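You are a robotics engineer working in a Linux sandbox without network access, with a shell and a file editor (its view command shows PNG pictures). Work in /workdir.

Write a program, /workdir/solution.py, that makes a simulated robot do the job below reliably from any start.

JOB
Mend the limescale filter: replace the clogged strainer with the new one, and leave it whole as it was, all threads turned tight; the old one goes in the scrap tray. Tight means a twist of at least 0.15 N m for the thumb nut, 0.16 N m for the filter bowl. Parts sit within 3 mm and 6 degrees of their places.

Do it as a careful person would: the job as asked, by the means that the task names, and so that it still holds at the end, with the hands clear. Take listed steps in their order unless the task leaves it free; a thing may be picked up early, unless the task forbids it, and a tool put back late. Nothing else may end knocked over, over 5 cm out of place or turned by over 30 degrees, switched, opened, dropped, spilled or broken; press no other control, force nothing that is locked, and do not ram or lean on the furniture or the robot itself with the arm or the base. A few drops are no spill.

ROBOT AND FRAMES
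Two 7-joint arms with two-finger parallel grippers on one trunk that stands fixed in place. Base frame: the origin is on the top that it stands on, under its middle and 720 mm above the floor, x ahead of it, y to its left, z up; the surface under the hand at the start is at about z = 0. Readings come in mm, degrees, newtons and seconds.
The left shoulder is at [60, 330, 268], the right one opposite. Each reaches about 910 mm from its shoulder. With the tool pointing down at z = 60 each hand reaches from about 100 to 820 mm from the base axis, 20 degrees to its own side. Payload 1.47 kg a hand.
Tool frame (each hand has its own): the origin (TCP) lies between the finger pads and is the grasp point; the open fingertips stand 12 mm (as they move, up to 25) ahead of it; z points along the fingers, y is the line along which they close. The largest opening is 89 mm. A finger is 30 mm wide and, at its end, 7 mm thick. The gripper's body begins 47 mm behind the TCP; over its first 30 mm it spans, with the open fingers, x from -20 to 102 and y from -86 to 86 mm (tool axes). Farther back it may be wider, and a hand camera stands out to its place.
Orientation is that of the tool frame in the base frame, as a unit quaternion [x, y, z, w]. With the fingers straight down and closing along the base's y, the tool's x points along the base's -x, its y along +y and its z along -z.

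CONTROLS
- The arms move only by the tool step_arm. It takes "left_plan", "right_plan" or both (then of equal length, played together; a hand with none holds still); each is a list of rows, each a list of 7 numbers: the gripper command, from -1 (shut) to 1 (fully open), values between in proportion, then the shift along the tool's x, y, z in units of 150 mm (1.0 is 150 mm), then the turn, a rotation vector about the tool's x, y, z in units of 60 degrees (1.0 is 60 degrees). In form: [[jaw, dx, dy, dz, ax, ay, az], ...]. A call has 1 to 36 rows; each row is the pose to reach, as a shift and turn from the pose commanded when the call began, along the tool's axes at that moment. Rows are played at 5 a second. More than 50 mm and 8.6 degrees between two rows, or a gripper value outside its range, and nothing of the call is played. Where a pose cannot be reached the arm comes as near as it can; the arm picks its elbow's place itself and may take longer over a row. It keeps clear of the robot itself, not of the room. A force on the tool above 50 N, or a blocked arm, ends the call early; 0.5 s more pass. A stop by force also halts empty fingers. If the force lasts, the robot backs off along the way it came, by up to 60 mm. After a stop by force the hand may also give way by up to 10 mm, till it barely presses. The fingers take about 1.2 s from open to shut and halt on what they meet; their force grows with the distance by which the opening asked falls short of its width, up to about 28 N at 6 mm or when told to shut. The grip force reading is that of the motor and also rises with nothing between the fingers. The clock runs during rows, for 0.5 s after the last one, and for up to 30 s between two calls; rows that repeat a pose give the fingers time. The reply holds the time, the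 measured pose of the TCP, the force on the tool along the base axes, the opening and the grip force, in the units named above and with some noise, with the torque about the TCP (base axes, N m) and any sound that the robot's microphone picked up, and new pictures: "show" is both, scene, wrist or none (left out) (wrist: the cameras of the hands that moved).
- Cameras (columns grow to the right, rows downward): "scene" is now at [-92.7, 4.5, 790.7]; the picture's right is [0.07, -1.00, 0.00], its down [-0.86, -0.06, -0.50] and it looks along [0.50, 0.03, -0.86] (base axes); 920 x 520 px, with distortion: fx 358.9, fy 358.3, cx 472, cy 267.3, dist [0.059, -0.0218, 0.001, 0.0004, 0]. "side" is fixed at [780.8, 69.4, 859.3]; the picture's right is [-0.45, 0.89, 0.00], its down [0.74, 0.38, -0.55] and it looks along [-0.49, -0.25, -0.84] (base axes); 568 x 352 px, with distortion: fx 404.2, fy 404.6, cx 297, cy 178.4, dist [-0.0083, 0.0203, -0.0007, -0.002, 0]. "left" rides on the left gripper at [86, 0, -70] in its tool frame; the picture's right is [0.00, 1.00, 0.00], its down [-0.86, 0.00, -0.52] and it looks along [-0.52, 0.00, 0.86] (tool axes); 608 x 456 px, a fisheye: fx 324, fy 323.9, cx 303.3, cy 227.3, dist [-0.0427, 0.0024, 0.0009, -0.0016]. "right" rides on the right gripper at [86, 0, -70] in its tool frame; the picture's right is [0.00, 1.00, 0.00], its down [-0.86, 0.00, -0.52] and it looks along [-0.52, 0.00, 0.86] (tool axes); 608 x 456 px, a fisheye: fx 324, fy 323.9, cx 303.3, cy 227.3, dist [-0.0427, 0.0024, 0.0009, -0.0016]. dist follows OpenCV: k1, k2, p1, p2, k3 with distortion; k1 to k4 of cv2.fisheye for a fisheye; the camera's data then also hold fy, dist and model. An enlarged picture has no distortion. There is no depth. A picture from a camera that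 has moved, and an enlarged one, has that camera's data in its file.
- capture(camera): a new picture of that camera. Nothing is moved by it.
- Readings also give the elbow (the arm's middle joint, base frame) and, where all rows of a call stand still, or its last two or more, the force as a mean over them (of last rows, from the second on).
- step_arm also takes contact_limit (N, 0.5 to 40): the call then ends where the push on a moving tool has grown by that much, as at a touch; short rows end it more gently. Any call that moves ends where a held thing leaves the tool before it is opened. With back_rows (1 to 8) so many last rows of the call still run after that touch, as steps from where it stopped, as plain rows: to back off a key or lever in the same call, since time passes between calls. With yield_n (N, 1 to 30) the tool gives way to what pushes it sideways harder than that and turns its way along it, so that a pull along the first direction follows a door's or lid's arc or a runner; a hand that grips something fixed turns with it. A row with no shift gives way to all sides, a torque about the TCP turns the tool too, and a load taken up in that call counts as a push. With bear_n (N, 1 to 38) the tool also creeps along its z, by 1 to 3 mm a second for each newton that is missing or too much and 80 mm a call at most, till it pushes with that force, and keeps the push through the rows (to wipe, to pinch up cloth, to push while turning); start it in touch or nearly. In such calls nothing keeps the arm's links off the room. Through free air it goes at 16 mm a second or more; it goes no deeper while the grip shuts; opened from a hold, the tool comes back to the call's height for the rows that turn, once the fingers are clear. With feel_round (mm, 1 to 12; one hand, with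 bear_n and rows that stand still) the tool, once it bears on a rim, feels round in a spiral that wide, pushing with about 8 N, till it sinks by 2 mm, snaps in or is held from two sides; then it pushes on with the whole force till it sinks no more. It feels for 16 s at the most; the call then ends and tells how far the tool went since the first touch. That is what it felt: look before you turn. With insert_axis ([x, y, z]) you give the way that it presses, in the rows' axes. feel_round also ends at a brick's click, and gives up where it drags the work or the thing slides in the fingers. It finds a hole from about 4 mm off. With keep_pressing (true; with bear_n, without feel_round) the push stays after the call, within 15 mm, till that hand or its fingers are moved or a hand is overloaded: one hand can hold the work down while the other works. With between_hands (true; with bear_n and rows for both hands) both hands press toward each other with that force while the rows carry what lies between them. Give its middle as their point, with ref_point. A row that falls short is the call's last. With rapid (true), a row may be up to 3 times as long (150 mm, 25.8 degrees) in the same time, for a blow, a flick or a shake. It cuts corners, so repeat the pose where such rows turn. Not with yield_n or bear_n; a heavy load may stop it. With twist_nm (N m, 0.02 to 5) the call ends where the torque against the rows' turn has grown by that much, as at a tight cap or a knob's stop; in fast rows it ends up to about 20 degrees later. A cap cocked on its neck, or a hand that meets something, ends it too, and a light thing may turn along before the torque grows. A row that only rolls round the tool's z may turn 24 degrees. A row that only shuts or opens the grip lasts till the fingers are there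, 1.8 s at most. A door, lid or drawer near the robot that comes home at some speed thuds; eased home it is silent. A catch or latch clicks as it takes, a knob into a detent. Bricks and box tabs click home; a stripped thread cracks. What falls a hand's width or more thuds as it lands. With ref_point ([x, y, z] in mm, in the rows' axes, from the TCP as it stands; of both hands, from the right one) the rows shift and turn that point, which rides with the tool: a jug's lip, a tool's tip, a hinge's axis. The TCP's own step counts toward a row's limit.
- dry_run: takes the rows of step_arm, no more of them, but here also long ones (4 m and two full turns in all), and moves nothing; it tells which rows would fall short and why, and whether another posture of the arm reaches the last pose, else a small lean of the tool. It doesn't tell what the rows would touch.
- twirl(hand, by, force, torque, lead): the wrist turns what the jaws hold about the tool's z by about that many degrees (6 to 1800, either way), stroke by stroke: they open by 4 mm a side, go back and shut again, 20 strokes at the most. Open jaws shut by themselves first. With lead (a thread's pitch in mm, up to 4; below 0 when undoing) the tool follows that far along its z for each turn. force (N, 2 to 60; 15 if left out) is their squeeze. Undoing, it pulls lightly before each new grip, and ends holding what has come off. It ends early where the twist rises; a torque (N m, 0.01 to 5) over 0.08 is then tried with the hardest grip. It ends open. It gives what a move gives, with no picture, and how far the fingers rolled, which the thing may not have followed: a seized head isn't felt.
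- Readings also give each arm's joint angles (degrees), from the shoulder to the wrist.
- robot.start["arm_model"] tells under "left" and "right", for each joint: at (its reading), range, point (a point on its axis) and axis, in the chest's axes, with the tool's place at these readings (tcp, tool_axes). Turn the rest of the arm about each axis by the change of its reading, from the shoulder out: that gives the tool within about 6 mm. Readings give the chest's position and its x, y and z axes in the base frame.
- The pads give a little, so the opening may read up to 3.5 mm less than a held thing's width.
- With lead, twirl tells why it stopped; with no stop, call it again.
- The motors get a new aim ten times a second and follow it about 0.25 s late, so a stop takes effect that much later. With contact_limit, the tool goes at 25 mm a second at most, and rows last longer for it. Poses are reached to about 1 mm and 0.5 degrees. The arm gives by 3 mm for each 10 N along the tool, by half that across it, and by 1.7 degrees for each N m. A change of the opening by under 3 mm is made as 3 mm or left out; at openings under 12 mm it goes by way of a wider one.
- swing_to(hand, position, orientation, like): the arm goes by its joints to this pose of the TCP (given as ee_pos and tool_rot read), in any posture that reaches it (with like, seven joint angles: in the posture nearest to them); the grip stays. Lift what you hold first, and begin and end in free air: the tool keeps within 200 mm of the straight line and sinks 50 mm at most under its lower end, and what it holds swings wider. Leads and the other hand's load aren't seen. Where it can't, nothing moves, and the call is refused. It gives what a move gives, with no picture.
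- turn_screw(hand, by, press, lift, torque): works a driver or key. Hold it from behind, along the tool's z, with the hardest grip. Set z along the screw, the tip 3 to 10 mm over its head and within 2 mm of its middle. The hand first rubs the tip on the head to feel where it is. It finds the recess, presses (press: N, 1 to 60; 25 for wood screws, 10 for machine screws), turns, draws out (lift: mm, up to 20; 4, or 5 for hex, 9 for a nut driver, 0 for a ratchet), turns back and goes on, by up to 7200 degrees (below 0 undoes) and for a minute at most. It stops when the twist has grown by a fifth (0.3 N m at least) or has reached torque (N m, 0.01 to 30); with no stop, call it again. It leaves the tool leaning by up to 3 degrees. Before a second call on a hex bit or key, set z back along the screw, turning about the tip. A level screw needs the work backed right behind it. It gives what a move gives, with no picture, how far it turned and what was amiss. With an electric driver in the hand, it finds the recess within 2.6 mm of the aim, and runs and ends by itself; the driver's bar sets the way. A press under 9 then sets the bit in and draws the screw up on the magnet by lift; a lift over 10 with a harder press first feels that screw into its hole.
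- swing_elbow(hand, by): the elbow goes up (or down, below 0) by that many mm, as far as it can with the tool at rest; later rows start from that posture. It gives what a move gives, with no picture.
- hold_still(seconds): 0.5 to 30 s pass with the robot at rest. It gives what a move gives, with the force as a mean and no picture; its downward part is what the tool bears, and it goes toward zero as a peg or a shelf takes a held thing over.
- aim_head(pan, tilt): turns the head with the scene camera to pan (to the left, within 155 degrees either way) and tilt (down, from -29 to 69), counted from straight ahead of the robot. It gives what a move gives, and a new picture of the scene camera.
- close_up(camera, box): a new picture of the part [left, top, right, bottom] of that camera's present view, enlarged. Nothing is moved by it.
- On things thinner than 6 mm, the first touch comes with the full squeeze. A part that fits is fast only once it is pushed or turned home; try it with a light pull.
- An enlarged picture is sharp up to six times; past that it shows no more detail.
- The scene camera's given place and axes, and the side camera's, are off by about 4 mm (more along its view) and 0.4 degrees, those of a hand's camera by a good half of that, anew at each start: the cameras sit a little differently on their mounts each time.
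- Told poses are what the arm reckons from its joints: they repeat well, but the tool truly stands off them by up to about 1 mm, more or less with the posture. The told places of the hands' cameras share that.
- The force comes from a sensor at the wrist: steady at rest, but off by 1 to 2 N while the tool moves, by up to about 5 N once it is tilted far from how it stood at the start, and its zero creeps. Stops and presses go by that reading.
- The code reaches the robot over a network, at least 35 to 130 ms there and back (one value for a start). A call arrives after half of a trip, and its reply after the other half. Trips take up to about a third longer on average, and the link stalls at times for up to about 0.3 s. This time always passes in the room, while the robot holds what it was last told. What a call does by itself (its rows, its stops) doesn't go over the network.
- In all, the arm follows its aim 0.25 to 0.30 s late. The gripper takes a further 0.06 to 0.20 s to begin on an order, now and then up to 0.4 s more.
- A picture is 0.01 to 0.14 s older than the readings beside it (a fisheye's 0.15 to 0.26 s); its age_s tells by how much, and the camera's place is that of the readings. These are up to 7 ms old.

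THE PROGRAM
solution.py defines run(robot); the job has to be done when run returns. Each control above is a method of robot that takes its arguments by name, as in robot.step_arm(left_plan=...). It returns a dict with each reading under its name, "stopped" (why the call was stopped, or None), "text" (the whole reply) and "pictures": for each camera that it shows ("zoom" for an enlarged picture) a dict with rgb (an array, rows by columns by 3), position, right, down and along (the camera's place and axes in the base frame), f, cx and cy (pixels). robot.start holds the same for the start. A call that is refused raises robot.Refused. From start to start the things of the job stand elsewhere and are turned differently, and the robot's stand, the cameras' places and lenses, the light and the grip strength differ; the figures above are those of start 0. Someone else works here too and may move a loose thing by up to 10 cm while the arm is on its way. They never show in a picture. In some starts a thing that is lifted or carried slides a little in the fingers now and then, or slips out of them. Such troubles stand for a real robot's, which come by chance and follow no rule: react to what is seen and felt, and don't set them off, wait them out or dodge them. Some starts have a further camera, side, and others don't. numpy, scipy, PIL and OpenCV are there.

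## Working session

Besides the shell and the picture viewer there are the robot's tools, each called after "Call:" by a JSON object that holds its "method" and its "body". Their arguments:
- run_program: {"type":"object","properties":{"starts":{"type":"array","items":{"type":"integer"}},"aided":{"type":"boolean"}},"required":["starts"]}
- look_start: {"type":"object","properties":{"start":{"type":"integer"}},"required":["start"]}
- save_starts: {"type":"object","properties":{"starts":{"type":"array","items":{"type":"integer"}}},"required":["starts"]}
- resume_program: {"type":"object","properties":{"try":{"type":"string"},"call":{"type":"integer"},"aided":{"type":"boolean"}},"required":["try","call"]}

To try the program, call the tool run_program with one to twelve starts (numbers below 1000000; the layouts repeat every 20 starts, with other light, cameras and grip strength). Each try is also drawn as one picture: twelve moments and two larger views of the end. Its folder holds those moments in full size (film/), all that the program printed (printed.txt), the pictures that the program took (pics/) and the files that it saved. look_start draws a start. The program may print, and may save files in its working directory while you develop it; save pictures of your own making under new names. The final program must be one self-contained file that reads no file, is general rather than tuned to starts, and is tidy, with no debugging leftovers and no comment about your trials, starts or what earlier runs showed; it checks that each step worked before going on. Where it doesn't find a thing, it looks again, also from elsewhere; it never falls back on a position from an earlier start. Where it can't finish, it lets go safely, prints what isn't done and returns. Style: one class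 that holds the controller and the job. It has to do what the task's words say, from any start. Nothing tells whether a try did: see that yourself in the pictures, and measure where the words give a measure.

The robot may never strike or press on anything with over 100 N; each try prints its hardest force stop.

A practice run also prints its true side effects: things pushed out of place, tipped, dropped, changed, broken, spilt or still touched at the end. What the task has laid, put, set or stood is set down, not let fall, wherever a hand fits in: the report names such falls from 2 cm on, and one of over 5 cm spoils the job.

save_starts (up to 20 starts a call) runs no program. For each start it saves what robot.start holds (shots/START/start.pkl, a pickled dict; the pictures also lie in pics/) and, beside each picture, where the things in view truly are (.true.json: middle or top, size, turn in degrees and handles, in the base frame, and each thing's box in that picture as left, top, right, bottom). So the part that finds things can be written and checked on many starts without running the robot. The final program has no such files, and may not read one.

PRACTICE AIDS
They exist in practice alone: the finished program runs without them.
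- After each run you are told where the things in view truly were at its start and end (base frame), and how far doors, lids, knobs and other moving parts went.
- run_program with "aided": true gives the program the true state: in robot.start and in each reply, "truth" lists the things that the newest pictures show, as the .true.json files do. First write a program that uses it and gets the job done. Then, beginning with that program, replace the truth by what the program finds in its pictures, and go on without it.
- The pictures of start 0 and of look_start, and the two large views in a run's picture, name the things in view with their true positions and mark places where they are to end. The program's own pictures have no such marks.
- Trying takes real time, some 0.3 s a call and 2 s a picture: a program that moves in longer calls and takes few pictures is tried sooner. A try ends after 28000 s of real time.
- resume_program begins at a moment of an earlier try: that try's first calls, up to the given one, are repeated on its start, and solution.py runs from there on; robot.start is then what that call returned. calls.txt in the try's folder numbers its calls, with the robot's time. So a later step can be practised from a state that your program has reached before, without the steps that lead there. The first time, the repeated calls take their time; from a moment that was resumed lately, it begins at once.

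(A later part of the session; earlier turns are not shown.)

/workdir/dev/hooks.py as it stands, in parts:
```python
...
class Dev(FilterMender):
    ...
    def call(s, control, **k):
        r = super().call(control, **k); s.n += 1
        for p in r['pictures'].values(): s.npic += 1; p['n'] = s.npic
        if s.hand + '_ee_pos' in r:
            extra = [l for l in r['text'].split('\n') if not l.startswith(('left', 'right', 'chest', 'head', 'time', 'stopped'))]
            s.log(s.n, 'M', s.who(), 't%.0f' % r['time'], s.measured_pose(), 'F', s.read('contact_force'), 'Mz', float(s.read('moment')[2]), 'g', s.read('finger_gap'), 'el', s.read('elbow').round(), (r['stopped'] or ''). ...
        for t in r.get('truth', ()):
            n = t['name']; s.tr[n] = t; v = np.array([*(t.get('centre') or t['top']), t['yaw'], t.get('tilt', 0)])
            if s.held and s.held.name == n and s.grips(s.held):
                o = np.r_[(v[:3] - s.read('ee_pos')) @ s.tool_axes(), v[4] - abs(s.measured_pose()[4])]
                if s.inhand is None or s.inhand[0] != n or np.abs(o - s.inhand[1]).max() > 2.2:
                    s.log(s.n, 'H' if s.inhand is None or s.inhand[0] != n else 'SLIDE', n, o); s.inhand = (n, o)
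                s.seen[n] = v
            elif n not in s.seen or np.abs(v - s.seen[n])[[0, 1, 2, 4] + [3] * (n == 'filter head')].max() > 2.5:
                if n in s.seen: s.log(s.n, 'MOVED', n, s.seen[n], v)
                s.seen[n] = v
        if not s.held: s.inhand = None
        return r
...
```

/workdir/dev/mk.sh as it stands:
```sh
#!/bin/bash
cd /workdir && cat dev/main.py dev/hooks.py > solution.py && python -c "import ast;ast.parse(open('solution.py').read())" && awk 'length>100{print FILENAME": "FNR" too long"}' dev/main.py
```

Call:
{"method": "run_program", "body": {"starts": [0,1,2], "aided": true}}

```text
start 0: the program crashed; ended at 1 s after 1 calls; force stops 0; side effects: none; picture: runs/009_start0/film.png
truly, at the start (base frame, mm): filter head middle [406.0, -92.0, 60.0], turned -91.0 degrees; new strainer middle [365.0, 209.0, 16.0], turned -69.0 degrees; spacer disc middle [406.0, -92.0, 60.0], turned -91.0 degrees; carbon cartridge middle [406.0, -92.0, 75.0], turned -91.0 degrees; softener cartridge middle [406.0, -92.0, 97.0], turned -91.0 degrees; thumb nut middle [406.0, -92.0, 114.0], turned -91.0 degrees; filter bowl middle [406.0, -92.0, 84.0], turned -91.0 degrees; clogged strainer middle [406.0, -92.0, 45.0], turned -91.0 degrees; filter scrap tray top [339.0, -243.0, 5.0], turned -90.0 degrees; scrap tray middle [339.0, -243.0, 13.0], turned -90.0 degrees; spares tray middle [365.0, 209.0, 8.0], turned -69.0 degrees; limescale filter leaflet middle [610.0, 1.0, 133.0], turned -89.0 degrees; wet flannel middle [497.0, -730.0, 55.0], its own corners [[624.0, -712.0, 43.0], [536.0, -707.0, 43.0], [351.0, -761.0, 43.0], [543.0, -823.0, 44.0]], 49% lying open
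truly, at the end (base frame, mm): filter head middle [406.0, -92.0, 60.0], turned -91.0 degrees; new strainer middle [365.0, 209.0, 16.0], turned -69.0 degrees; spacer disc middle [406.0, -92.0, 60.0], turned -91.0 degrees; carbon cartridge middle [406.0, -92.0, 75.0], turned -91.0 degrees; softener cartridge middle [406.0, -92.0, 97.0], turned -91.0 degrees; thumb nut middle [406.0, -92.0, 114.0], turned -91.0 degrees; filter bowl middle [406.0, -92.0, 84.0], turned -91.0 degrees; clogged strainer middle [406.0, -92.0, 45.0], turned -91.0 degrees; filter scrap tray top [339.0, -243.0, 5.0], turned -90.0 degrees; scrap tray middle [339.0, -243.0, 13.0], turned -90.0 degrees; wet flannel middle [497.0, -730.0, 55.0], its own corners [[624.0, -712.0, 43.0], [536.0, -707.0, 43.0], [351.0, -761.0, 43.0], [543.0, -823.0, 44.0]], 49% lying open
Traceback (most recent call last):
  File "solution.py", line 929, in run
    try: d.mend()
         ~~~~~~^^
  File "solution.py", line 849, in mend
    self.survey()
    ~~~~~~~~~~~^^
  File "solution.py", line 411, in survey
    self.park(hand, swing)
    ~~~~~~~~~^^^^^^^^^^^^^
  File "solution.py", line 237, in park
    self.to_height(430)
    ~~~~~~~~~~~~~~^^^^^
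  File "solution.py", line 214, in to_height
    return self.go([None, None, z], **options)
           ~~~~~~~^^^^^^^^^^^^^^^^^^^^^^^^^^^^
  File "solution.py", line 171, in go
    stopped = self.play(path[first:first + 36], options)
  File "solution.py", line 189, in play
    stopped = self.call('step_arm', **{f'{self.hand}_plan': rows}, **options)['stopped']
              ~~~~~~~~~^^^^^^^^^^^^^^^^^^^^^^^^^^^^^^^^^^^^^^^^^^^^^^^^^^^^^^
  File "solution.py", line 892, in call
    n = t['name']; s.tr[n] = t; v = np.array([*(t.get('centre') or t['top']), t['yaw'], t.get('tilt', 0)])
                                                                              ~^^^^^^^
KeyError: 'yaw'

start 1: the program crashed; ended at 10 s after 4 calls; force stops 0; side effects: none; picture: runs/009_start1/film.png
truly, at the start (base frame, mm): filter head middle [245.0, 148.0, 60.0], turned -108.0 degrees; new strainer middle [244.0, 305.0, 16.0], turned -90.0 degrees; spacer disc middle [245.0, 148.0, 60.0], turned -108.0 degrees; carbon cartridge middle [245.0, 148.0, 75.0], turned -108.0 degrees; softener cartridge middle [245.0, 148.0, 97.0], turned -108.0 degrees; thumb nut middle [245.0, 148.0, 114.0], turned -108.0 degrees; filter bowl middle [245.0, 148.0, 84.0], turned -108.0 degrees; clogged strainer middle [245.0, 148.0, 45.0], turned -108.0 degrees; filter scrap tray top [253.0, -143.0, 5.0], turned -90.0 degrees; limescale filter leaflet middle [526.0, 110.0, 133.0], turned -90.0 degrees; spares tray middle [244.0, 305.0, 8.0], turned -90.0 degrees; scrap tray middle [253.0, -143.0, 13.0], turned -90.0 degrees
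truly, at the end (base frame, mm): filter head middle [245.0, 148.0, 60.0], turned -108.0 degrees; new strainer middle [244.0, 305.0, 16.0], turned -90.0 degrees; spacer disc middle [245.0, 148.0, 60.0], turned -108.0 degrees; carbon cartridge middle [245.0, 148.0, 75.0], turned -108.0 degrees; softener cartridge middle [245.0, 148.0, 97.0], turned -108.0 degrees; thumb nut middle [245.0, 148.0, 114.0], turned -108.0 degrees; filter bowl middle [245.0, 148.0, 84.0], turned -108.0 degrees; clogged strainer middle [245.0, 148.0, 45.0], turned -108.0 degrees; filter scrap tray top [253.0, -143.0, 5.0], turned -90.0 degrees; damp guest towel middle [102.0, -672.0, 55.0], its own corners [[193.0, -641.0, 43.0], [94.0, -586.0, 43.0], [-56.0, -764.0, 43.0], [199.0, -778.0, 44.0]], 49% lying open
Traceback (most recent call last):
  File "solution.py", line 929, in run
    try: d.mend()
         ~~~~~~^^
  File "solution.py", line 849, in mend
    self.survey()
    ~~~~~~~~~~~^^
  File "solution.py", line 411, in survey
    self.park(hand, swing)
    ~~~~~~~~~^^^^^^^^^^^^^
  File "solution.py", line 241, in park
    self.call('swing_to', hand=hand, position=position.tolist(),
    ~~~~~~~~~^^^^^^^^^^^^^^^^^^^^^^^^^^^^^^^^^^^^^^^^^^^^^^^^^^^
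  File "solution.py", line 892, in call
    n = t['name']; s.tr[n] = t; v = np.array([*(t.get('centre') or t['top']), t['yaw'], t.get('tilt', 0)])
                                                                              ~^^^^^^^
KeyError: 'yaw'

start 2: the program crashed; ended at 1 s after 1 calls; force stops 0; side effects: none; picture: runs/009_start2/film.png
truly, at the start (base frame, mm): filter head middle [357.0, -98.0, 60.0], turned -42.0 degrees; new strainer middle [161.0, 84.0, 16.0], turned -33.0 degrees; spacer disc middle [357.0, -98.0, 60.0], turned -42.0 degrees; carbon cartridge middle [357.0, -98.0, 75.0], turned -42.0 degrees; softener cartridge middle [357.0, -98.0, 97.0], turned -42.0 degrees; thumb nut middle [357.0, -98.0, 114.0], turned -42.0 degrees; filter bowl middle [357.0, -98.0, 84.0], turned -42.0 degrees; clogged strainer middle [357.0, -98.0, 45.0], turned -42.0 degrees; filter scrap tray top [463.0, -213.0, 5.0], turned -55.0 degrees; scrap tray middle [463.0, -213.0, 13.0], turned -55.0 degrees; wet flannel middle [903.0, -483.0, 55.0], its own corners [[980.0, -381.0, 43.0], [915.0, -440.0, 43.0], [821.0, -609.0, 43.0], [1001.0, -517.0, 44.0]], 49% lying open; limescale filter leaflet middle [483.0, 106.0, 133.0], turned -49.0 degrees; spares tray middle [161.0, 84.0, 8.0], turned -33.0 degrees; damp guest towel middle [724.0, -721.0, 55.0], its own corners [[767.0, -635.0, 43.0], [658.0, -666.0, 43.0], [677.0, -898.0, 43.0], [867.0, -728.0, 44.0]], 49% lying open
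truly, at the end (base frame, mm): filter head middle [357.0, -98.0, 60.0], turned -42.0 degrees; new strainer middle [161.0, 84.0, 16.0], turned -33.0 degrees; spacer disc middle [357.0, -98.0, 60.0], turned -42.0 degrees; carbon cartridge middle [357.0, -98.0, 75.0], turned -42.0 degrees; softener cartridge middle [357.0, -98.0, 97.0], turned -42.0 degrees; thumb nut middle [357.0, -98.0, 114.0], turned -42.0 degrees; filter bowl middle [357.0, -98.0, 84.0], turned -42.0 degrees; clogged strainer middle [357.0, -98.0, 45.0], turned -42.0 degrees; filter scrap tray top [463.0, -213.0, 5.0], turned -55.0 degrees; scrap tray middle [463.0, -213.0, 13.0], turned -55.0 degrees; wet flannel middle [903.0, -483.0, 55.0], its own corners [[980.0, -381.0, 43.0], [915.0, -440.0, 43.0], [821.0, -609.0, 43.0], [1001.0, -517.0, 44.0]], 49% lying open; limescale filter leaflet middle [483.0, 106.0, 133.0], turned -49.0 degrees; damp guest towel middle [724.0, -721.0, 55.0], its own corners [[767.0, -635.0, 43.0], [658.0, -666.0, 43.0], [677.0, -898.0, 43.0], [867.0, -728.0, 44.0]], 49% lying open
Traceback (most recent call last):
  File "solution.py", line 929, in run
    try: d.mend()
         ~~~~~~^^
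  File "solution.py", line 849, in mend
    self.survey()
    ~~~~~~~~~~~^^
  File "solution.py", line 411, in survey
    self.park(hand, swing)
    ~~~~~~~~~^^^^^^^^^^^^^
  File "solution.py", line 237, in park
    self.to_height(430)
    ~~~~~~~~~~~~~~^^^^^
  File "solution.py", line 214, in to_height
    return self.go([None, None, z], **options)
           ~~~~~~~^^^^^^^^^^^^^^^^^^^^^^^^^^^^
  File "solution.py", line 171, in go
    stopped = self.play(path[first:first + 36], options)
  File "solution.py", line 189, in play
    stopped = self.call('step_arm', **{f'{self.hand}_plan': rows}, **options)['stopped']
              ~~~~~~~~~^^^^^^^^^^^^^^^^^^^^^^^^^^^^^^^^^^^^^^^^^^^^^^^^^^^^^^
  File "solution.py", line 892, in call
    n = t['name']; s.tr[n] = t; v = np.array([*(t.get('centre') or t['top']), t['yaw'], t.get('tilt', 0)])
                                                                              ~^^^^^^^
KeyError: 'yaw'
```

```bash
cd /workdir && sed -i "s/        for t in r.get('truth', ()):/        for t in [t for t in r.get('truth', ()) if 'yaw' in t]:/" dev/hooks.py && dev/mk.sh
```

```text
dev/main.py: 32 too long
```

Call:
{"method": "run_program", "body": {"starts": [0], "aided": true}}

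```text
start 0: the program ran to its end; ended at 586 s after 326 calls; force stops 0; side effects: none; picture: runs/010_start0/film.png
truly, at the start (base frame, mm): filter head middle [406.0, -92.0, 60.0], turned -91.0 degrees; new strainer middle [365.0, 209.0, 16.0], turned -69.0 degrees; spacer disc middle [406.0, -92.0, 60.0], turned -91.0 degrees; carbon cartridge middle [406.0, -92.0, 75.0], turned -91.0 degrees; softener cartridge middle [406.0, -92.0, 97.0], turned -91.0 degrees; thumb nut middle [406.0, -92.0, 114.0], turned -91.0 degrees; filter bowl middle [406.0, -92.0, 84.0], turned -91.0 degrees; clogged strainer middle [406.0, -92.0, 45.0], turned -91.0 degrees; filter scrap tray top [339.0, -243.0, 5.0], turned -90.0 degrees; scrap tray middle [339.0, -243.0, 13.0], turned -90.0 degrees; spares tray middle [365.0, 209.0, 8.0], turned -69.0 degrees; limescale filter leaflet middle [610.0, 1.0, 133.0], turned -89.0 degrees; wet flannel middle [497.0, -730.0, 55.0], its own corners [[624.0, -712.0, 43.0], [536.0, -707.0, 43.0], [351.0, -761.0, 43.0], [543.0, -823.0, 44.0]], 49% lying open
truly, at the end (base frame, mm): filter head middle [404.0, -92.0, 60.0], turned -92.0 degrees; new strainer middle [403.0, -92.0, 45.0], turned -95.0 degrees; spacer disc middle [404.0, -92.0, 60.0], turned -107.0 degrees; carbon cartridge middle [404.0, -92.0, 75.0], turned -93.0 degrees; softener cartridge middle [403.0, -92.0, 97.0], turned -93.0 degrees; thumb nut middle [404.0, -92.0, 114.0], turned 102.0 degrees; filter bowl middle [404.0, -92.0, 84.0], turned -119.0 degrees; clogged strainer middle [342.0, -245.0, 16.0], turned -105.0 degrees; filter scrap tray top [339.0, -243.0, 5.0], turned -90.0 degrees; limescale filter leaflet middle [610.0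, 1.0, 133.0], turned -89.0 degrees; scrap tray middle [339.0, -243.0, 13.0], turned -90.0 degrees; spares tray middle [365.0, 209.0, 8.0], turned -69.0 degrees; damp guest towel middle [203.0, -772.0, 55.0], its own corners [[294.0, -741.0, 43.0], [194.0, -686.0, 43.0], [45.0, -864.0, 43.0], [299.0, -878.0, 44.0]], 49% lying open
The filter is mended.
```

```bash
cd /workdir; cut -c1-170 runs/010_start0/log.txt | head -150
```

```text
1 M park<survey t1 [316.,47.1,430.,-180.,0.] F [0.,-0.1,-0.3] Mz 0.00 g 88.8 el [36.,345.,564.] 
2 M park<survey t4 [84.2,608.4,427.6,85.1,-0.1] F [-0.4,0.,-0.2] Mz 0.01 g 88.8 el [42.,211.,540.] 
3 M park<survey t6 [457.6,-420.1,430.6,-179.9,-0.1] F [0.,-0.1,-0.1] Mz -0.01 g 88.8 el [76.,-277.,560.] 
4 M park<survey t10 [84.1,-608.6,428.3,-85.1,-0.1] F [0.,-0.1,-0.1] Mz 0.00 g 88.8 el [42.,-211.,540.] 
5 M survey t11 [84.4,-608.7,428.3,-85.2,-0.1] F [0.1,0.,-0.2] Mz 0.00 g 88.8 el [42.,-211.,540.] 
5 LOC survey pale 0.57 [416.,-99.,0.] 0.24 [452.,-93.,0.]
5 LOC survey red 0.94 [347.,-249.,0.] 0.42 [344.,-279.,0.]
5 LOC survey hole 0.87 [371.,201.,0.] 0.13 [344.,186.,0.]
5 STEP calibrate t11
6 M travel<calibrate t16 [417.7,-97.9,228.,-50.3,-0.4] F [0.3,-0.2,-0.2] Mz 0.01 g 88.8 el [36.,78.,425.] 
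7 M travel<calibrate t18 [417.6,-97.8,228.4,-170.2,0.3] F [-0.5,0.2,-0.4] Mz 0.01 g 88.8 el [51.,117.,476.] 
8 M travel<calibrate t20 [417.7,-97.5,228.4,-170.,0.3] F [-0.4,0.2,-0.3] Mz 0.00 g 88.8 el [51.,117.,476.] 
9 LOC relocate<calibrate pale 0.33 [404.,-93.,0.] 0.06 [374.,-91.,0.]
10 M travel<calibrate t21 [404.9,-92.,229.1,-170.7,-0.] F [0.1,0.,0.] Mz 0.00 g 88.8 el [38.,124.,482.] 
11 M calibrate<run_step t22 [404.7,-93.1,230.1,-170.7,-0.] F [0.,0.,-0.1] Mz 0.01 g 88.8 el [38.,124.,482.] 
12 FIT fit_part<calibrate filter bowl match 0.97 [404.9,-92.7,142.3] tilt [0.,-0.] err [-1.1,-0.7,0.2] cpu 0.36
13 M calibrate<run_step t25 [404.3,-92.7,229.9,-51.,0.3] F [0.2,-0.2,0.] Mz 0.01 g 88.8 el [17.,80.,424.] 
14 FIT fit_part<calibrate filter bowl match 0.98 [406.,-92.9,142.3] tilt [0.,0.] err [0.,-0.9,0.2] cpu 0.35
15 M calibrate<run_step t28 [403.9,-92.6,229.7,69.2,-0.1] F [0.1,0.,-0.3] Mz 0.01 g 88.8 el [19.,56.,376.] 
16 FIT fit_part<calibrate filter bowl match 0.95 [405.9,-91.4,142.3] tilt [-0.,-0.] err [-0.1,0.6,0.2] cpu 0.38
17 M calibrate<run_step t31 [403.7,-93.,165.4,69.2,-0.2] F [-0.4,-0.1,0.1] Mz 0.01 g 88.8 el [8.,57.,375.] 
18 FIT fit_part<calibrate filter bowl match 0.97 [405.7,-91.2,142.3] tilt [0.,-0.] err [-0.3,0.8,0.2] cpu 0.40
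19 M calibrate<run_step t34 [403.9,-92.7,165.3,-51.,-0.3] F [0.1,0.1,0.2] Mz 0.00 g 88.8 el [16.,81.,425.] 
20 FIT fit_part<calibrate filter bowl match 1.00 [406.2,-92.7,142.3] tilt [-0.,0.] err [0.2,-0.7,0.2] cpu 0.39
21 M calibrate<run_step t37 [403.6,-93.,164.4,-171.1,0.1] F [-0.2,0.,0.2] Mz 0.00 g 88.8 el [45.,123.,482.] 
22 FIT fit_part<calibrate filter bowl match 1.00 [404.8,-92.9,142.3] tilt [0.,0.] err [-1.2,-0.9,0.2] cpu 0.41
22 CAL left [-0.6,0.6,-0.2,0.2,-0.,-0.] 99.89 [405.6,-92.3,0.]
22 STEP lay_aside filter bowl t37
23 M travel<find_in_filter t38 [405.9,-92.,189.8,-170.5,-0.] F [0.1,0.2,-0.2] Mz 0.00 g 88.8 el [46.,130.,488.] 
24 M travel<find_in_filter t40 [405.4,-92.5,189.9,-50.4,0.] F [-0.4,0.5,0.] Mz 0.01 g 88.8 el [17.,83.,429.] 
25 M travel<find_in_filter t42 [405.6,-92.4,189.8,-50.6,0.1] F [-0.2,0.4,-0.1] Mz 0.01 g 88.8 el [17.,84.,430.] 
26 FIT fit_part<find_in_filter filter bowl match 0.95 [405.5,-92.2,142.6] tilt [0.,0.] err [-0.5,-0.2,0.4] cpu 0.35
27 M travel<grasp t43 [405.7,-92.3,195.2,-50.6,0.1] F [0.,-0.1,-0.5] Mz 0.00 g 49.9 el [18.,85.,431.] 
28 M travel<grasp t45 [405.9,-92.3,195.1,-200.9,-0.2] F [-0.1,-0.1,0.] Mz 0.01 g 49.9 el [56.,145.,502.] 
29 M travel<grasp t46 [406.,-92.4,195.1,-200.8,-0.2] F [-0.1,-0.3,0.] Mz 0.01 g 49.9 el [56.,145.,501.] 
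30 M grasp<take t48 [405.6,-92.6,174.8,-200.8,-0.3] F [0.1,0.2,0.1] Mz 0.01 g 49.9 el [56.,140.,497.] 
31 M grasp<take t49 [405.8,-92.8,154.6,-200.8,-0.2] F [0.,0.3,0.] Mz 0.01 g 49.9 el [57.,134.,492.] 
32 M set_jaws<shut_on t50 [406.,-92.9,155.,-200.8,-0.2] F [-0.2,0.5,0.4] Mz 0.00 g 35.5 el [57.,134.,492.] 
33 M screw<unscrew t54 [405.9,-92.7,156.7,99.3,-0.2] F [-0.4,0.3,-0.2] Mz -0.03 g 35.5 el [8.,54.,368.] 
33 H filter bowl [0.9,0.2,70.7,-0.2]
34 M comes_off<unscrew t55 [405.9,-92.6,156.7,99.3,-0.2] F [-0.5,0.1,-1.3] Mz 0.02 g 35.5 el [8.,54.,368.] STOP 3 (left hand): the force on the tool changed by as much as
35 M set_jaws<release t56 [406.,-92.7,156.7,99.3,-0.2] F [-0.2,0.2,-0.5] Mz 0.00 g 48.5 el [8.,54.,368.] 
36 M regrip<unscrew t59 [406.2,-91.9,156.2,-201.,0.2] F [-0.1,0.1,-0.5] Mz 0.01 g 48.5 el [67.,142.,499.] 
37 M set_jaws<shut_on t60 [405.9,-92.4,156.6,-201.,0.2] F [-0.2,-0.2,0.5] Mz -0.04 g 35.5 el [67.,142.,499.] 
38 M screw<unscrew t64 [405.8,-92.1,158.2,99.3,-0.2] F [-0.1,0.6,-0.1] Mz -0.02 g 35.5 el [8.,54.,367.] 
38 H filter bowl [0.3,0.2,70.2,-0.2]
39 M comes_off<unscrew t65 [405.8,-92.1,158.2,99.3,-0.2] F [-0.2,0.2,-1.] Mz 0.04 g 35.5 el [8.,54.,368.] STOP 3 (left hand): the force on the tool changed by as much as 
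40 M set_jaws<release t66 [405.8,-92.1,158.2,99.3,-0.2] F [-0.2,0.,-0.3] Mz 0.01 g 48.5 el [8.,54.,368.] 
41 M regrip<unscrew t69 [405.3,-92.,158.4,-200.9,0.2] F [0.2,0.,0.] Mz 0.00 g 48.5 el [65.,143.,499.] 
42 M set_jaws<shut_on t70 [405.5,-92.3,158.5,-200.8,0.1] F [-0.1,-0.6,0.4] Mz 0.00 g 35.3 el [65.,142.,499.] 
43 M screw<unscrew t74 [405.8,-91.9,159.6,99.3,-0.1] F [-0.3,0.6,-0.1] Mz 0.03 g 35.3 el [8.,54.,367.] 
43 H filter bowl [-0.,0.1,70.6,-0.1]
44 M comes_off<unscrew t75 [405.8,-91.9,159.6,99.2,-0.1] F [-0.2,0.,-1.] Mz 0.04 g 35.3 el [8.,54.,368.] STOP 3 (left hand): the force on the tool changed by as much as w
45 M set_jaws<release t76 [405.8,-91.9,159.6,99.2,-0.1] F [0.1,0.,-0.1] Mz 0.01 g 48.5 el [8.,54.,368.] 
46 M regrip<unscrew t80 [404.5,-92.6,160.2,-201.1,0.1] F [-0.4,-0.1,-0.1] Mz 0.01 g 48.5 el [64.,143.,499.] 
47 M set_jaws<shut_on t81 [405.3,-92.2,160.1,-200.8,0.1] F [-0.3,-0.2,0.5] Mz 0.01 g 35.5 el [64.,142.,499.] 
48 M screw<unscrew t84 [405.4,-92.6,161.7,99.2,0.1] F [0.,0.,-0.9] Mz 0.00 g 35.5 el [8.,54.,366.] 
48 H filter bowl [-0.7,0.3,70.7,-0.1]
49 M comes_off<unscrew t85 [405.6,-92.3,165.5,99.1,0.1] F [-0.2,-0.1,-0.9] Mz 0.00 g 35.5 el [9.,55.,369.] 
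50 M take<lay_aside t88 [405.5,-92.6,257.,99.1,0.1] F [0.,0.1,-0.8] Mz -0.01 g 35.5 el [26.,69.,407.] 
51 FIT fit_part<sight_held filter bowl match 0.86 [406.,-93.2,244.2] tilt [0.,-0.4] err [0.,-0.2,0.] cpu 0.36
51 FIT fit_part<sight_held filter bowl match 0.86 [406.,-93.2,244.1] tilt [-0.,-0.3] err [0.,-0.2,-0.] cpu 0.22
52 M travel<set_down t90 [259.4,4.7,261.6,91.9,0.1] F [0.3,0.4,-1.] Mz -0.01 g 35.5 el [-127.,162.,428.] 
53 M travel<set_down t92 [260.8,3.8,261.,-58.4,-0.1] F [-0.1,-0.1,-1.] Mz 0.00 g 35.5 el [-67.,276.,532.] 
54 M travel<set_down t94 [260.4,3.7,164.9,-58.3,-0.5] F [-0.1,-0.1,-0.8] Mz 0.01 g 35.5 el [-42.,266.,540.] 
55 FIT fit_part<sight_held filter bowl match 0.84 [259.5,4.7,152.1] tilt [-0.,0.3] err [-0.5,-0.3,-0.1] cpu 0.39
55 FIT fit_part<sight_held filter bowl match 0.86 [259.5,4.7,152.1] tilt [0.,0.2] err [-0.5,-0.3,-0.1] cpu 0.33
56 M set_down<lay_aside t96 [259.5,4.2,137.2,-58.3,-0.1] F [-0.3,0.4,-0.8] Mz 0.00 g 35.5 el [-29.,264.,544.] 
57 M set_down<lay_aside t98 [260.3,3.8,129.1,-58.3,0.] F [0.,0.2,0.2] Mz 0.00 g 35.5 el [-21.,263.,546.] STOP 6 (left hand): the force on the tool changed by as much as w
58 M set_jaws<release t99 [260.3,3.8,129.1,-58.3,0.] F [-0.1,-0.1,0.] Mz 0.01 g 48.5 el [-21.,263.,546.] 
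59 M set_down<lay_aside t100 [260.5,4.2,159.3,-58.3,-0.1] F [-0.1,0.1,-0.3] Mz 0.00 g 48.5 el [-39.,268.,542.] 
59 STEP lay_aside thumb nut t100
60 M travel<find_in_filter t102 [405.4,-92.5,189.6,-50.7,-0.4] F [-0.1,0.2,0.] Mz 0.01 g 48.5 el [67.,154.,508.] 
61 FIT sight_axis<find_in_filter filter head match 0.67 [405.5,-92.3,0.] tilt [0.,-0.] err [-0.5,-0.3,0.] cpu 0.42
61 FIT sight_axis<find_in_filter filter head match 0.58 [405.5,-92.2,0.] tilt [0.,0.] err [-0.5,-0.2,0.] cpu 0.13
61 FIT fit_part<find_in_filter thumb nut match 0.85 [405.4,-92.1,120.] tilt [0.,-0.] err [-0.6,-0.1,-0.] cpu 0.14
62 M travel<grasp t104 [405.4,-92.3,189.5,-50.7,0.] F [-0.1,0.,0.] Mz 0.00 g 43.7 el [67.,156.,509.] 
63 M travel<grasp t106 [406.,-91.6,190.4,-200.7,0.1] F [-0.5,-0.2,-0.2] Mz 0.01 g 43.7 el [106.,195.,529.] 
64 M travel<grasp t107 [406.2,-92.,172.3,-200.7,0.1] F [0.,0.3,-0.2] Mz 0.00 g 43.7 el [106.,188.,526.] 
65 M grasp<take t109 [405.5,-92.4,152.6,-200.7,0.1] F [-0.3,0.1,0.1] Mz 0.01 g 43.7 el [110.,184.,523.] 
66 M grasp<take t110 [405.4,-92.6,134.1,-200.7,0.1] F [0.1,0.1,0.] Mz 0.00 g 43.7 el [111.,177.,518.] 
67 M set_jaws<shut_on t111 [405.4,-92.6,134.2,-200.7,0.1] F [0.2,0.2,0.] Mz -0.08 g 28.3 el [111.,177.,518.] 
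68 M screw<unscrew t114 [405.6,-91.9,135.1,99.3,-0.2] F [0.5,0.6,-0.7] Mz 0.02 g 28.1 el [17.,78.,421.] 
68 H thumb nut [-0.1,0.4,20.1,-0.2]
69 M comes_off<unscrew t116 [405.7,-91.9,135.1,99.1,-0.2] F [0.,0.3,-0.4] Mz 0.02 g 28.1 el [17.,78.,421.] STOP 3 (left hand): the force on the tool changed by as much as
70 M set_jaws<release t117 [405.7,-91.9,135.1,99.1,-0.2] F [0.1,0.1,0.] Mz 0.01 g 41.3 el [17.,78.,421.] 
71 M regrip<unscrew t120 [405.4,-92.4,135.6,-200.7,-0.1] F [-0.1,0.3,-0.3] Mz 0.01 g 41.3 el [110.,177.,518.] 
72 M set_jaws<shut_on t122 [405.4,-92.4,135.6,-200.7,-0.1] F [-0.4,0.4,-0.3] Mz 0.00 g 28.1 el [110.,177.,518.] 
73 M screw<unscrew t125 [405.7,-92.1,136.6,99.7,-0.2] F [-1.6,1.2,-0.1] Mz 0.01 g 28.1 el [16.,77.,419.] 
73 H thumb nut [0.1,0.3,20.6,-0.2]
74 M comes_off<unscrew t126 [405.7,-92.1,136.6,99.7,-0.2] F [-0.5,0.2,-0.5] Mz 0.03 g 28.1 el [16.,77.,419.] STOP 3 (left hand): the force on the tool changed by as much 
75 M set_jaws<release t127 [405.7,-92.1,136.6,99.7,-0.2] F [-0.5,0.2,-0.2] Mz 0.01 g 41.3 el [16.,77.,419.] 
76 M regrip<unscrew t131 [405.7,-92.,136.3,-201.,0.2] F [0.1,0.2,0.1] Mz 0.00 g 41.3 el [109.,176.,518.] 
77 M set_jaws<shut_on t132 [405.5,-92.4,136.3,-200.9,0.2] F [-0.2,-1.1,0.1] Mz 0.01 g 28.1 el [109.,176.,518.] 
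78 M screw<unscrew t135 [405.9,-92.2,137.1,99.2,0.] F [-0.4,0.6,0.] Mz 0.02 g 28.1 el [17.,77.,418.] 
78 H thumb nut [0.2,0.2,20.1,-0.]
79 M comes_off<unscrew t136 [405.9,-92.2,137.1,99.2,-0.1] F [-0.7,0.5,0.1] Mz 0.02 g 28.1 el [17.,77.,418.] STOP 3 (left hand): the force on the tool changed by as much a
80 M set_jaws<release t137 [405.9,-92.2,137.1,99.2,-0.1] F [-0.3,-0.1,-0.2] Mz 0.00 g 41.3 el [17.,77.,418.] 
81 M regrip<unscrew t141 [405.2,-91.7,137.3,-201.,-0.1] F [0.1,-0.3,-0.3] Mz 0.01 g 41.3 el [107.,176.,518.] 
82 M set_jaws<shut_on t142 [404.9,-92.2,137.4,-200.9,-0.1] F [-0.3,-1.2,0.1] Mz 0.00 g 28.1 el [107.,176.,518.] 
83 M screw<unscrew t145 [405.6,-91.8,138.,99.7,0.1] F [-0.3,2.6,0.] Mz -0.01 g 28.1 el [16.,76.,417.] 
83 H thumb nut [-0.3,0.4,20.,-0.1]
84 M comes_off<unscrew t146 [405.6,-91.8,138.,99.7,0.1] F [-0.2,0.9,-0.3] Mz 0.01 g 28.1 el [16.,76.,417.] STOP 3 (left hand): the force on the tool changed by as much as
85 M set_jaws<release t148 [405.5,-92.1,138.1,99.1,0.1] F [-0.4,0.,-0.1] Mz 0.00 g 41.3 el [16.,76.,418.] 
86 M regrip<unscrew t151 [405.5,-92.,138.1,-200.6,-0.1] F [-0.1,-0.1,0.2] Mz 0.00 g 41.3 el [107.,176.,518.] 
87 M set_jaws<shut_on t153 [405.3,-92.5,138.2,-200.6,-0.1] F [-0.2,-1.5,0.1] Mz -0.02 g 28.1 el [107.,176.,518.] 
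88 M screw<unscrew t156 [405.7,-92.1,139.1,99.7,0.] F [0.5,0.5,0.1] Mz 0.01 g 28.1 el [15.,75.,416.] 
88 H thumb nut [0.,0.3,20.1,0.]
89 M comes_off<unscrew t157 [405.7,-92.1,139.1,99.5,0.] F [0.2,0.,-0.1] Mz 0.02 g 28.1 el [15.,75.,416.] STOP 3 (left hand): the force on the tool changed by as much as w
90 M set_jaws<release t158 [405.7,-92.1,139.1,99.5,0.] F [0.,0.,0.] Mz 0.00 g 41.3 el [15.,75.,416.] 
91 M regrip<unscrew t161 [404.9,-93.,139.4,-201.,0.1] F [-0.5,0.4,-0.2] Mz 0.01 g 41.3 el [106.,174.,517.] 
92 M set_jaws<shut_on t163 [404.8,-92.5,139.8,-200.5,0.1] F [-0.3,-0.2,0.3] Mz -0.01 g 28.1 el [106.,174.,518.] 
93 M screw<unscrew t166 [405.7,-91.8,140.5,99.3,0.1] F [0.7,1.,-0.1] Mz 0.00 g 28.1 el [14.,75.,414.] 
93 H thumb nut [-0.3,0.2,20.5,-0.1]
94 M comes_off<unscrew t167 [405.7,-91.8,140.5,99.3,0.1] F [-0.1,0.4,0.3] Mz 0.03 g 28.1 el [14.,75.,415.] STOP 3 (left hand): the force on the tool changed by as much as
95 M set_jaws<release t168 [405.7,-91.8,140.5,99.3,-0.1] F [-0.1,0.3,-0.1] Mz 0.00 g 41.3 el [14.,75.,415.] 
96 M regrip<unscrew t172 [404.5,-92.4,140.5,-200.8,0.1] F [-0.3,0.3,-0.1] Mz 0.00 g 41.3 el [105.,175.,518.] 
97 M set_jaws<shut_on t173 [404.8,-92.5,140.8,-200.7,0.] F [-0.3,-0.8,-0.1] Mz -0.02 g 28.1 el [105.,174.,518.] 
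98 M screw<unscrew t176 [405.6,-91.5,141.6,99.7,0.2] F [2.7,2.8,0.] Mz -0.01 g 28.1 el [15.,75.,414.] 
98 H thumb nut [-0.6,0.3,20.6,-0.2]
99 M comes_off<unscrew t177 [405.6,-91.6,141.6,99.8,0.3] F [1.4,1.2,-0.1] Mz 0.02 g 28.1 el [15.,75.,414.] STOP 3 (left hand): the force on the tool changed by as much as
100 M set_jaws<release t179 [404.8,-92.5,141.6,99.2,0.2] F [0.,0.,-0.1] Mz 0.00 g 41.3 el [15.,75.,415.] 
101 M regrip<unscrew t182 [405.9,-92.1,141.1,-200.8,-0.1] F [-0.1,-0.2,-0.1] Mz 0.00 g 41.3 el [105.,174.,518.] 
102 M set_jaws<shut_on t183 [405.2,-92.6,141.5,-200.7,-0.1] F [-1.,-0.7,-0.1] Mz -0.01 g 28.1 el [105.,175.,518.] 
103 M screw<unscrew t186 [405.3,-92.6,142.5,99.7,0.1] F [0.1,0.6,-0.1] Mz 0.01 g 28.1 el [14.,74.,412.] 
103 H thumb nut [-0.5,0.6,20.5,-0.1]
104 M comes_off<unscrew t188 [405.2,-92.4,146.3,99.4,0.1] F [-0.3,0.2,-0.2] Mz 0.00 g 28.1 el [14.,75.,414.] 
105 M take<lay_aside t189 [405.7,-92.3,154.3,99.4,0.1] F [0.,0.1,-0.5] Mz 0.00 g 28.1 el [14.,76.,417.] 
106 FIT fit_part<sight_held thumb nut match 0.85 [405.6,-92.5,140.4] tilt [-0.,0.2] err [-0.4,-0.5,0.4] cpu 0.40
106 FIT fit_part<sight_held thumb nut match 0.85 [405.6,-92.4,140.4] tilt [-0.,0.2] err [-0.4,-0.4,0.4] cpu 0.22
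107 M travel<set_down t192 [434.6,35.3,60.4,66.8,0.3] F [-0.1,0.2,0.] Mz 0.01 g 28.1 el [37.,86.,438.] 
108 FIT fit_part<sight_held thumb nut match 0.84 [434.7,34.5,45.7] tilt [-0.,0.4] err [-0.3,-0.5,-0.3] cpu 0.46
108 FIT fit_part<sight_held thumb nut match 0.85 [434.6,34.4,45.7] tilt [0.,0.4] err [-0.4,-0.6,-0.3] cpu 0.26
109 M set_down<lay_aside t194 [435.6,35.6,35.1,66.8,0.3] F [-0.1,0.3,-0.3] Mz 0.00 g 28.1 el [44.,79.,428.] 
110 M set_down<lay_aside t196 [435.5,35.6,26.3,66.8,0.4] F [-0.2,0.1,0.3] Mz 0.00 g 28.1 el [46.,77.,424.] STOP 7 (left hand): the force on the tool changed by as much as
111 M set_jaws<release t197 [435.4,35.6,26.2,66.8,0.3] F [-0.4,-0.1,0.] Mz -0.01 g 41.3 el [46.,77.,424.] 
112 M set_down<lay_aside t198 [434.7,35.,56.2,66.7,0.7] F [-0.2,0.1,0.] Mz -0.01 g 41.3 el [38.,85.,435.] 
112 STEP lay_aside softener cartridge t198
113 M travel<find_in_filter t201 [405.6,-92.4,189.7,54.3,0.3] F [-0.2,0.3,-0.1] Mz -0.01 g 41.3 el [30.,104.,459.] 
114 M travel<find_in_filter t202 [405.6,-92.8,189.5,-50.9,-0.3] F [0.,0.1,-0.4] Mz 0.00 g 41.3 el [61.,147.,503.] 
115 M travel<find_in_filter t204 [405.7,-92.7,189.6,-50.6,-0.3] F [-0.3,0.,-0.1] Mz 0.00 g 41.3 el [61.,146.,502.] 
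116 FIT sight_axis<find_in_filter filter head match 0.69 [405.2,-92.4,0.] tilt [0.,-0.] err [-0.8,-0.4,0.] cpu 0.44
116 FIT sight_axis<find_in_filter filter head match 0.62 [405.3,-92.6,0.] tilt [0.,-0.] err [-0.7,-0.6,0.] cpu 0.06
116 FIT fit_part<find_in_filter softener cartridge match 0.81 [405.4,-92.6,108.7] tilt [0.,-0.] err [-0.6,-0.6,0.7] cpu 0.11
117 M grasp<take t206 [405.6,-92.4,139.3,-50.8,-0.] F [-0.4,0.1,-0.1] Mz 0.00 g 57.1 el [61.,131.,489.] 
118 M grasp<take t208 [405.6,-92.1,115.6,-50.8,-0.2] F [0.,0.,0.1] Mz -0.01 g 57.1 el [62.,123.,482.] 
119 M set_jaws<shut_on t210 [405.6,-92.9,116.2,-50.8,-0.1] F [0.,-0.1,0.] Mz 0.00 g 42. el [62.,123.,482.] 
120 M take<lay_aside t211 [405.8,-92.8,157.9,-50.8,-0.1] F [0.,0.,-0.5] Mz 0.00 g 42. el [60.,136.,494.] 
120 H softener cartridge [-0.5,-0.7,18.9,-0.1]
121 FIT fit_part<sight_held softener cartridge match 0.87 [405.4,-92.1,150.2] tilt [-0.,0.1] err [-0.6,-0.1,0.2] cpu 0.43
```

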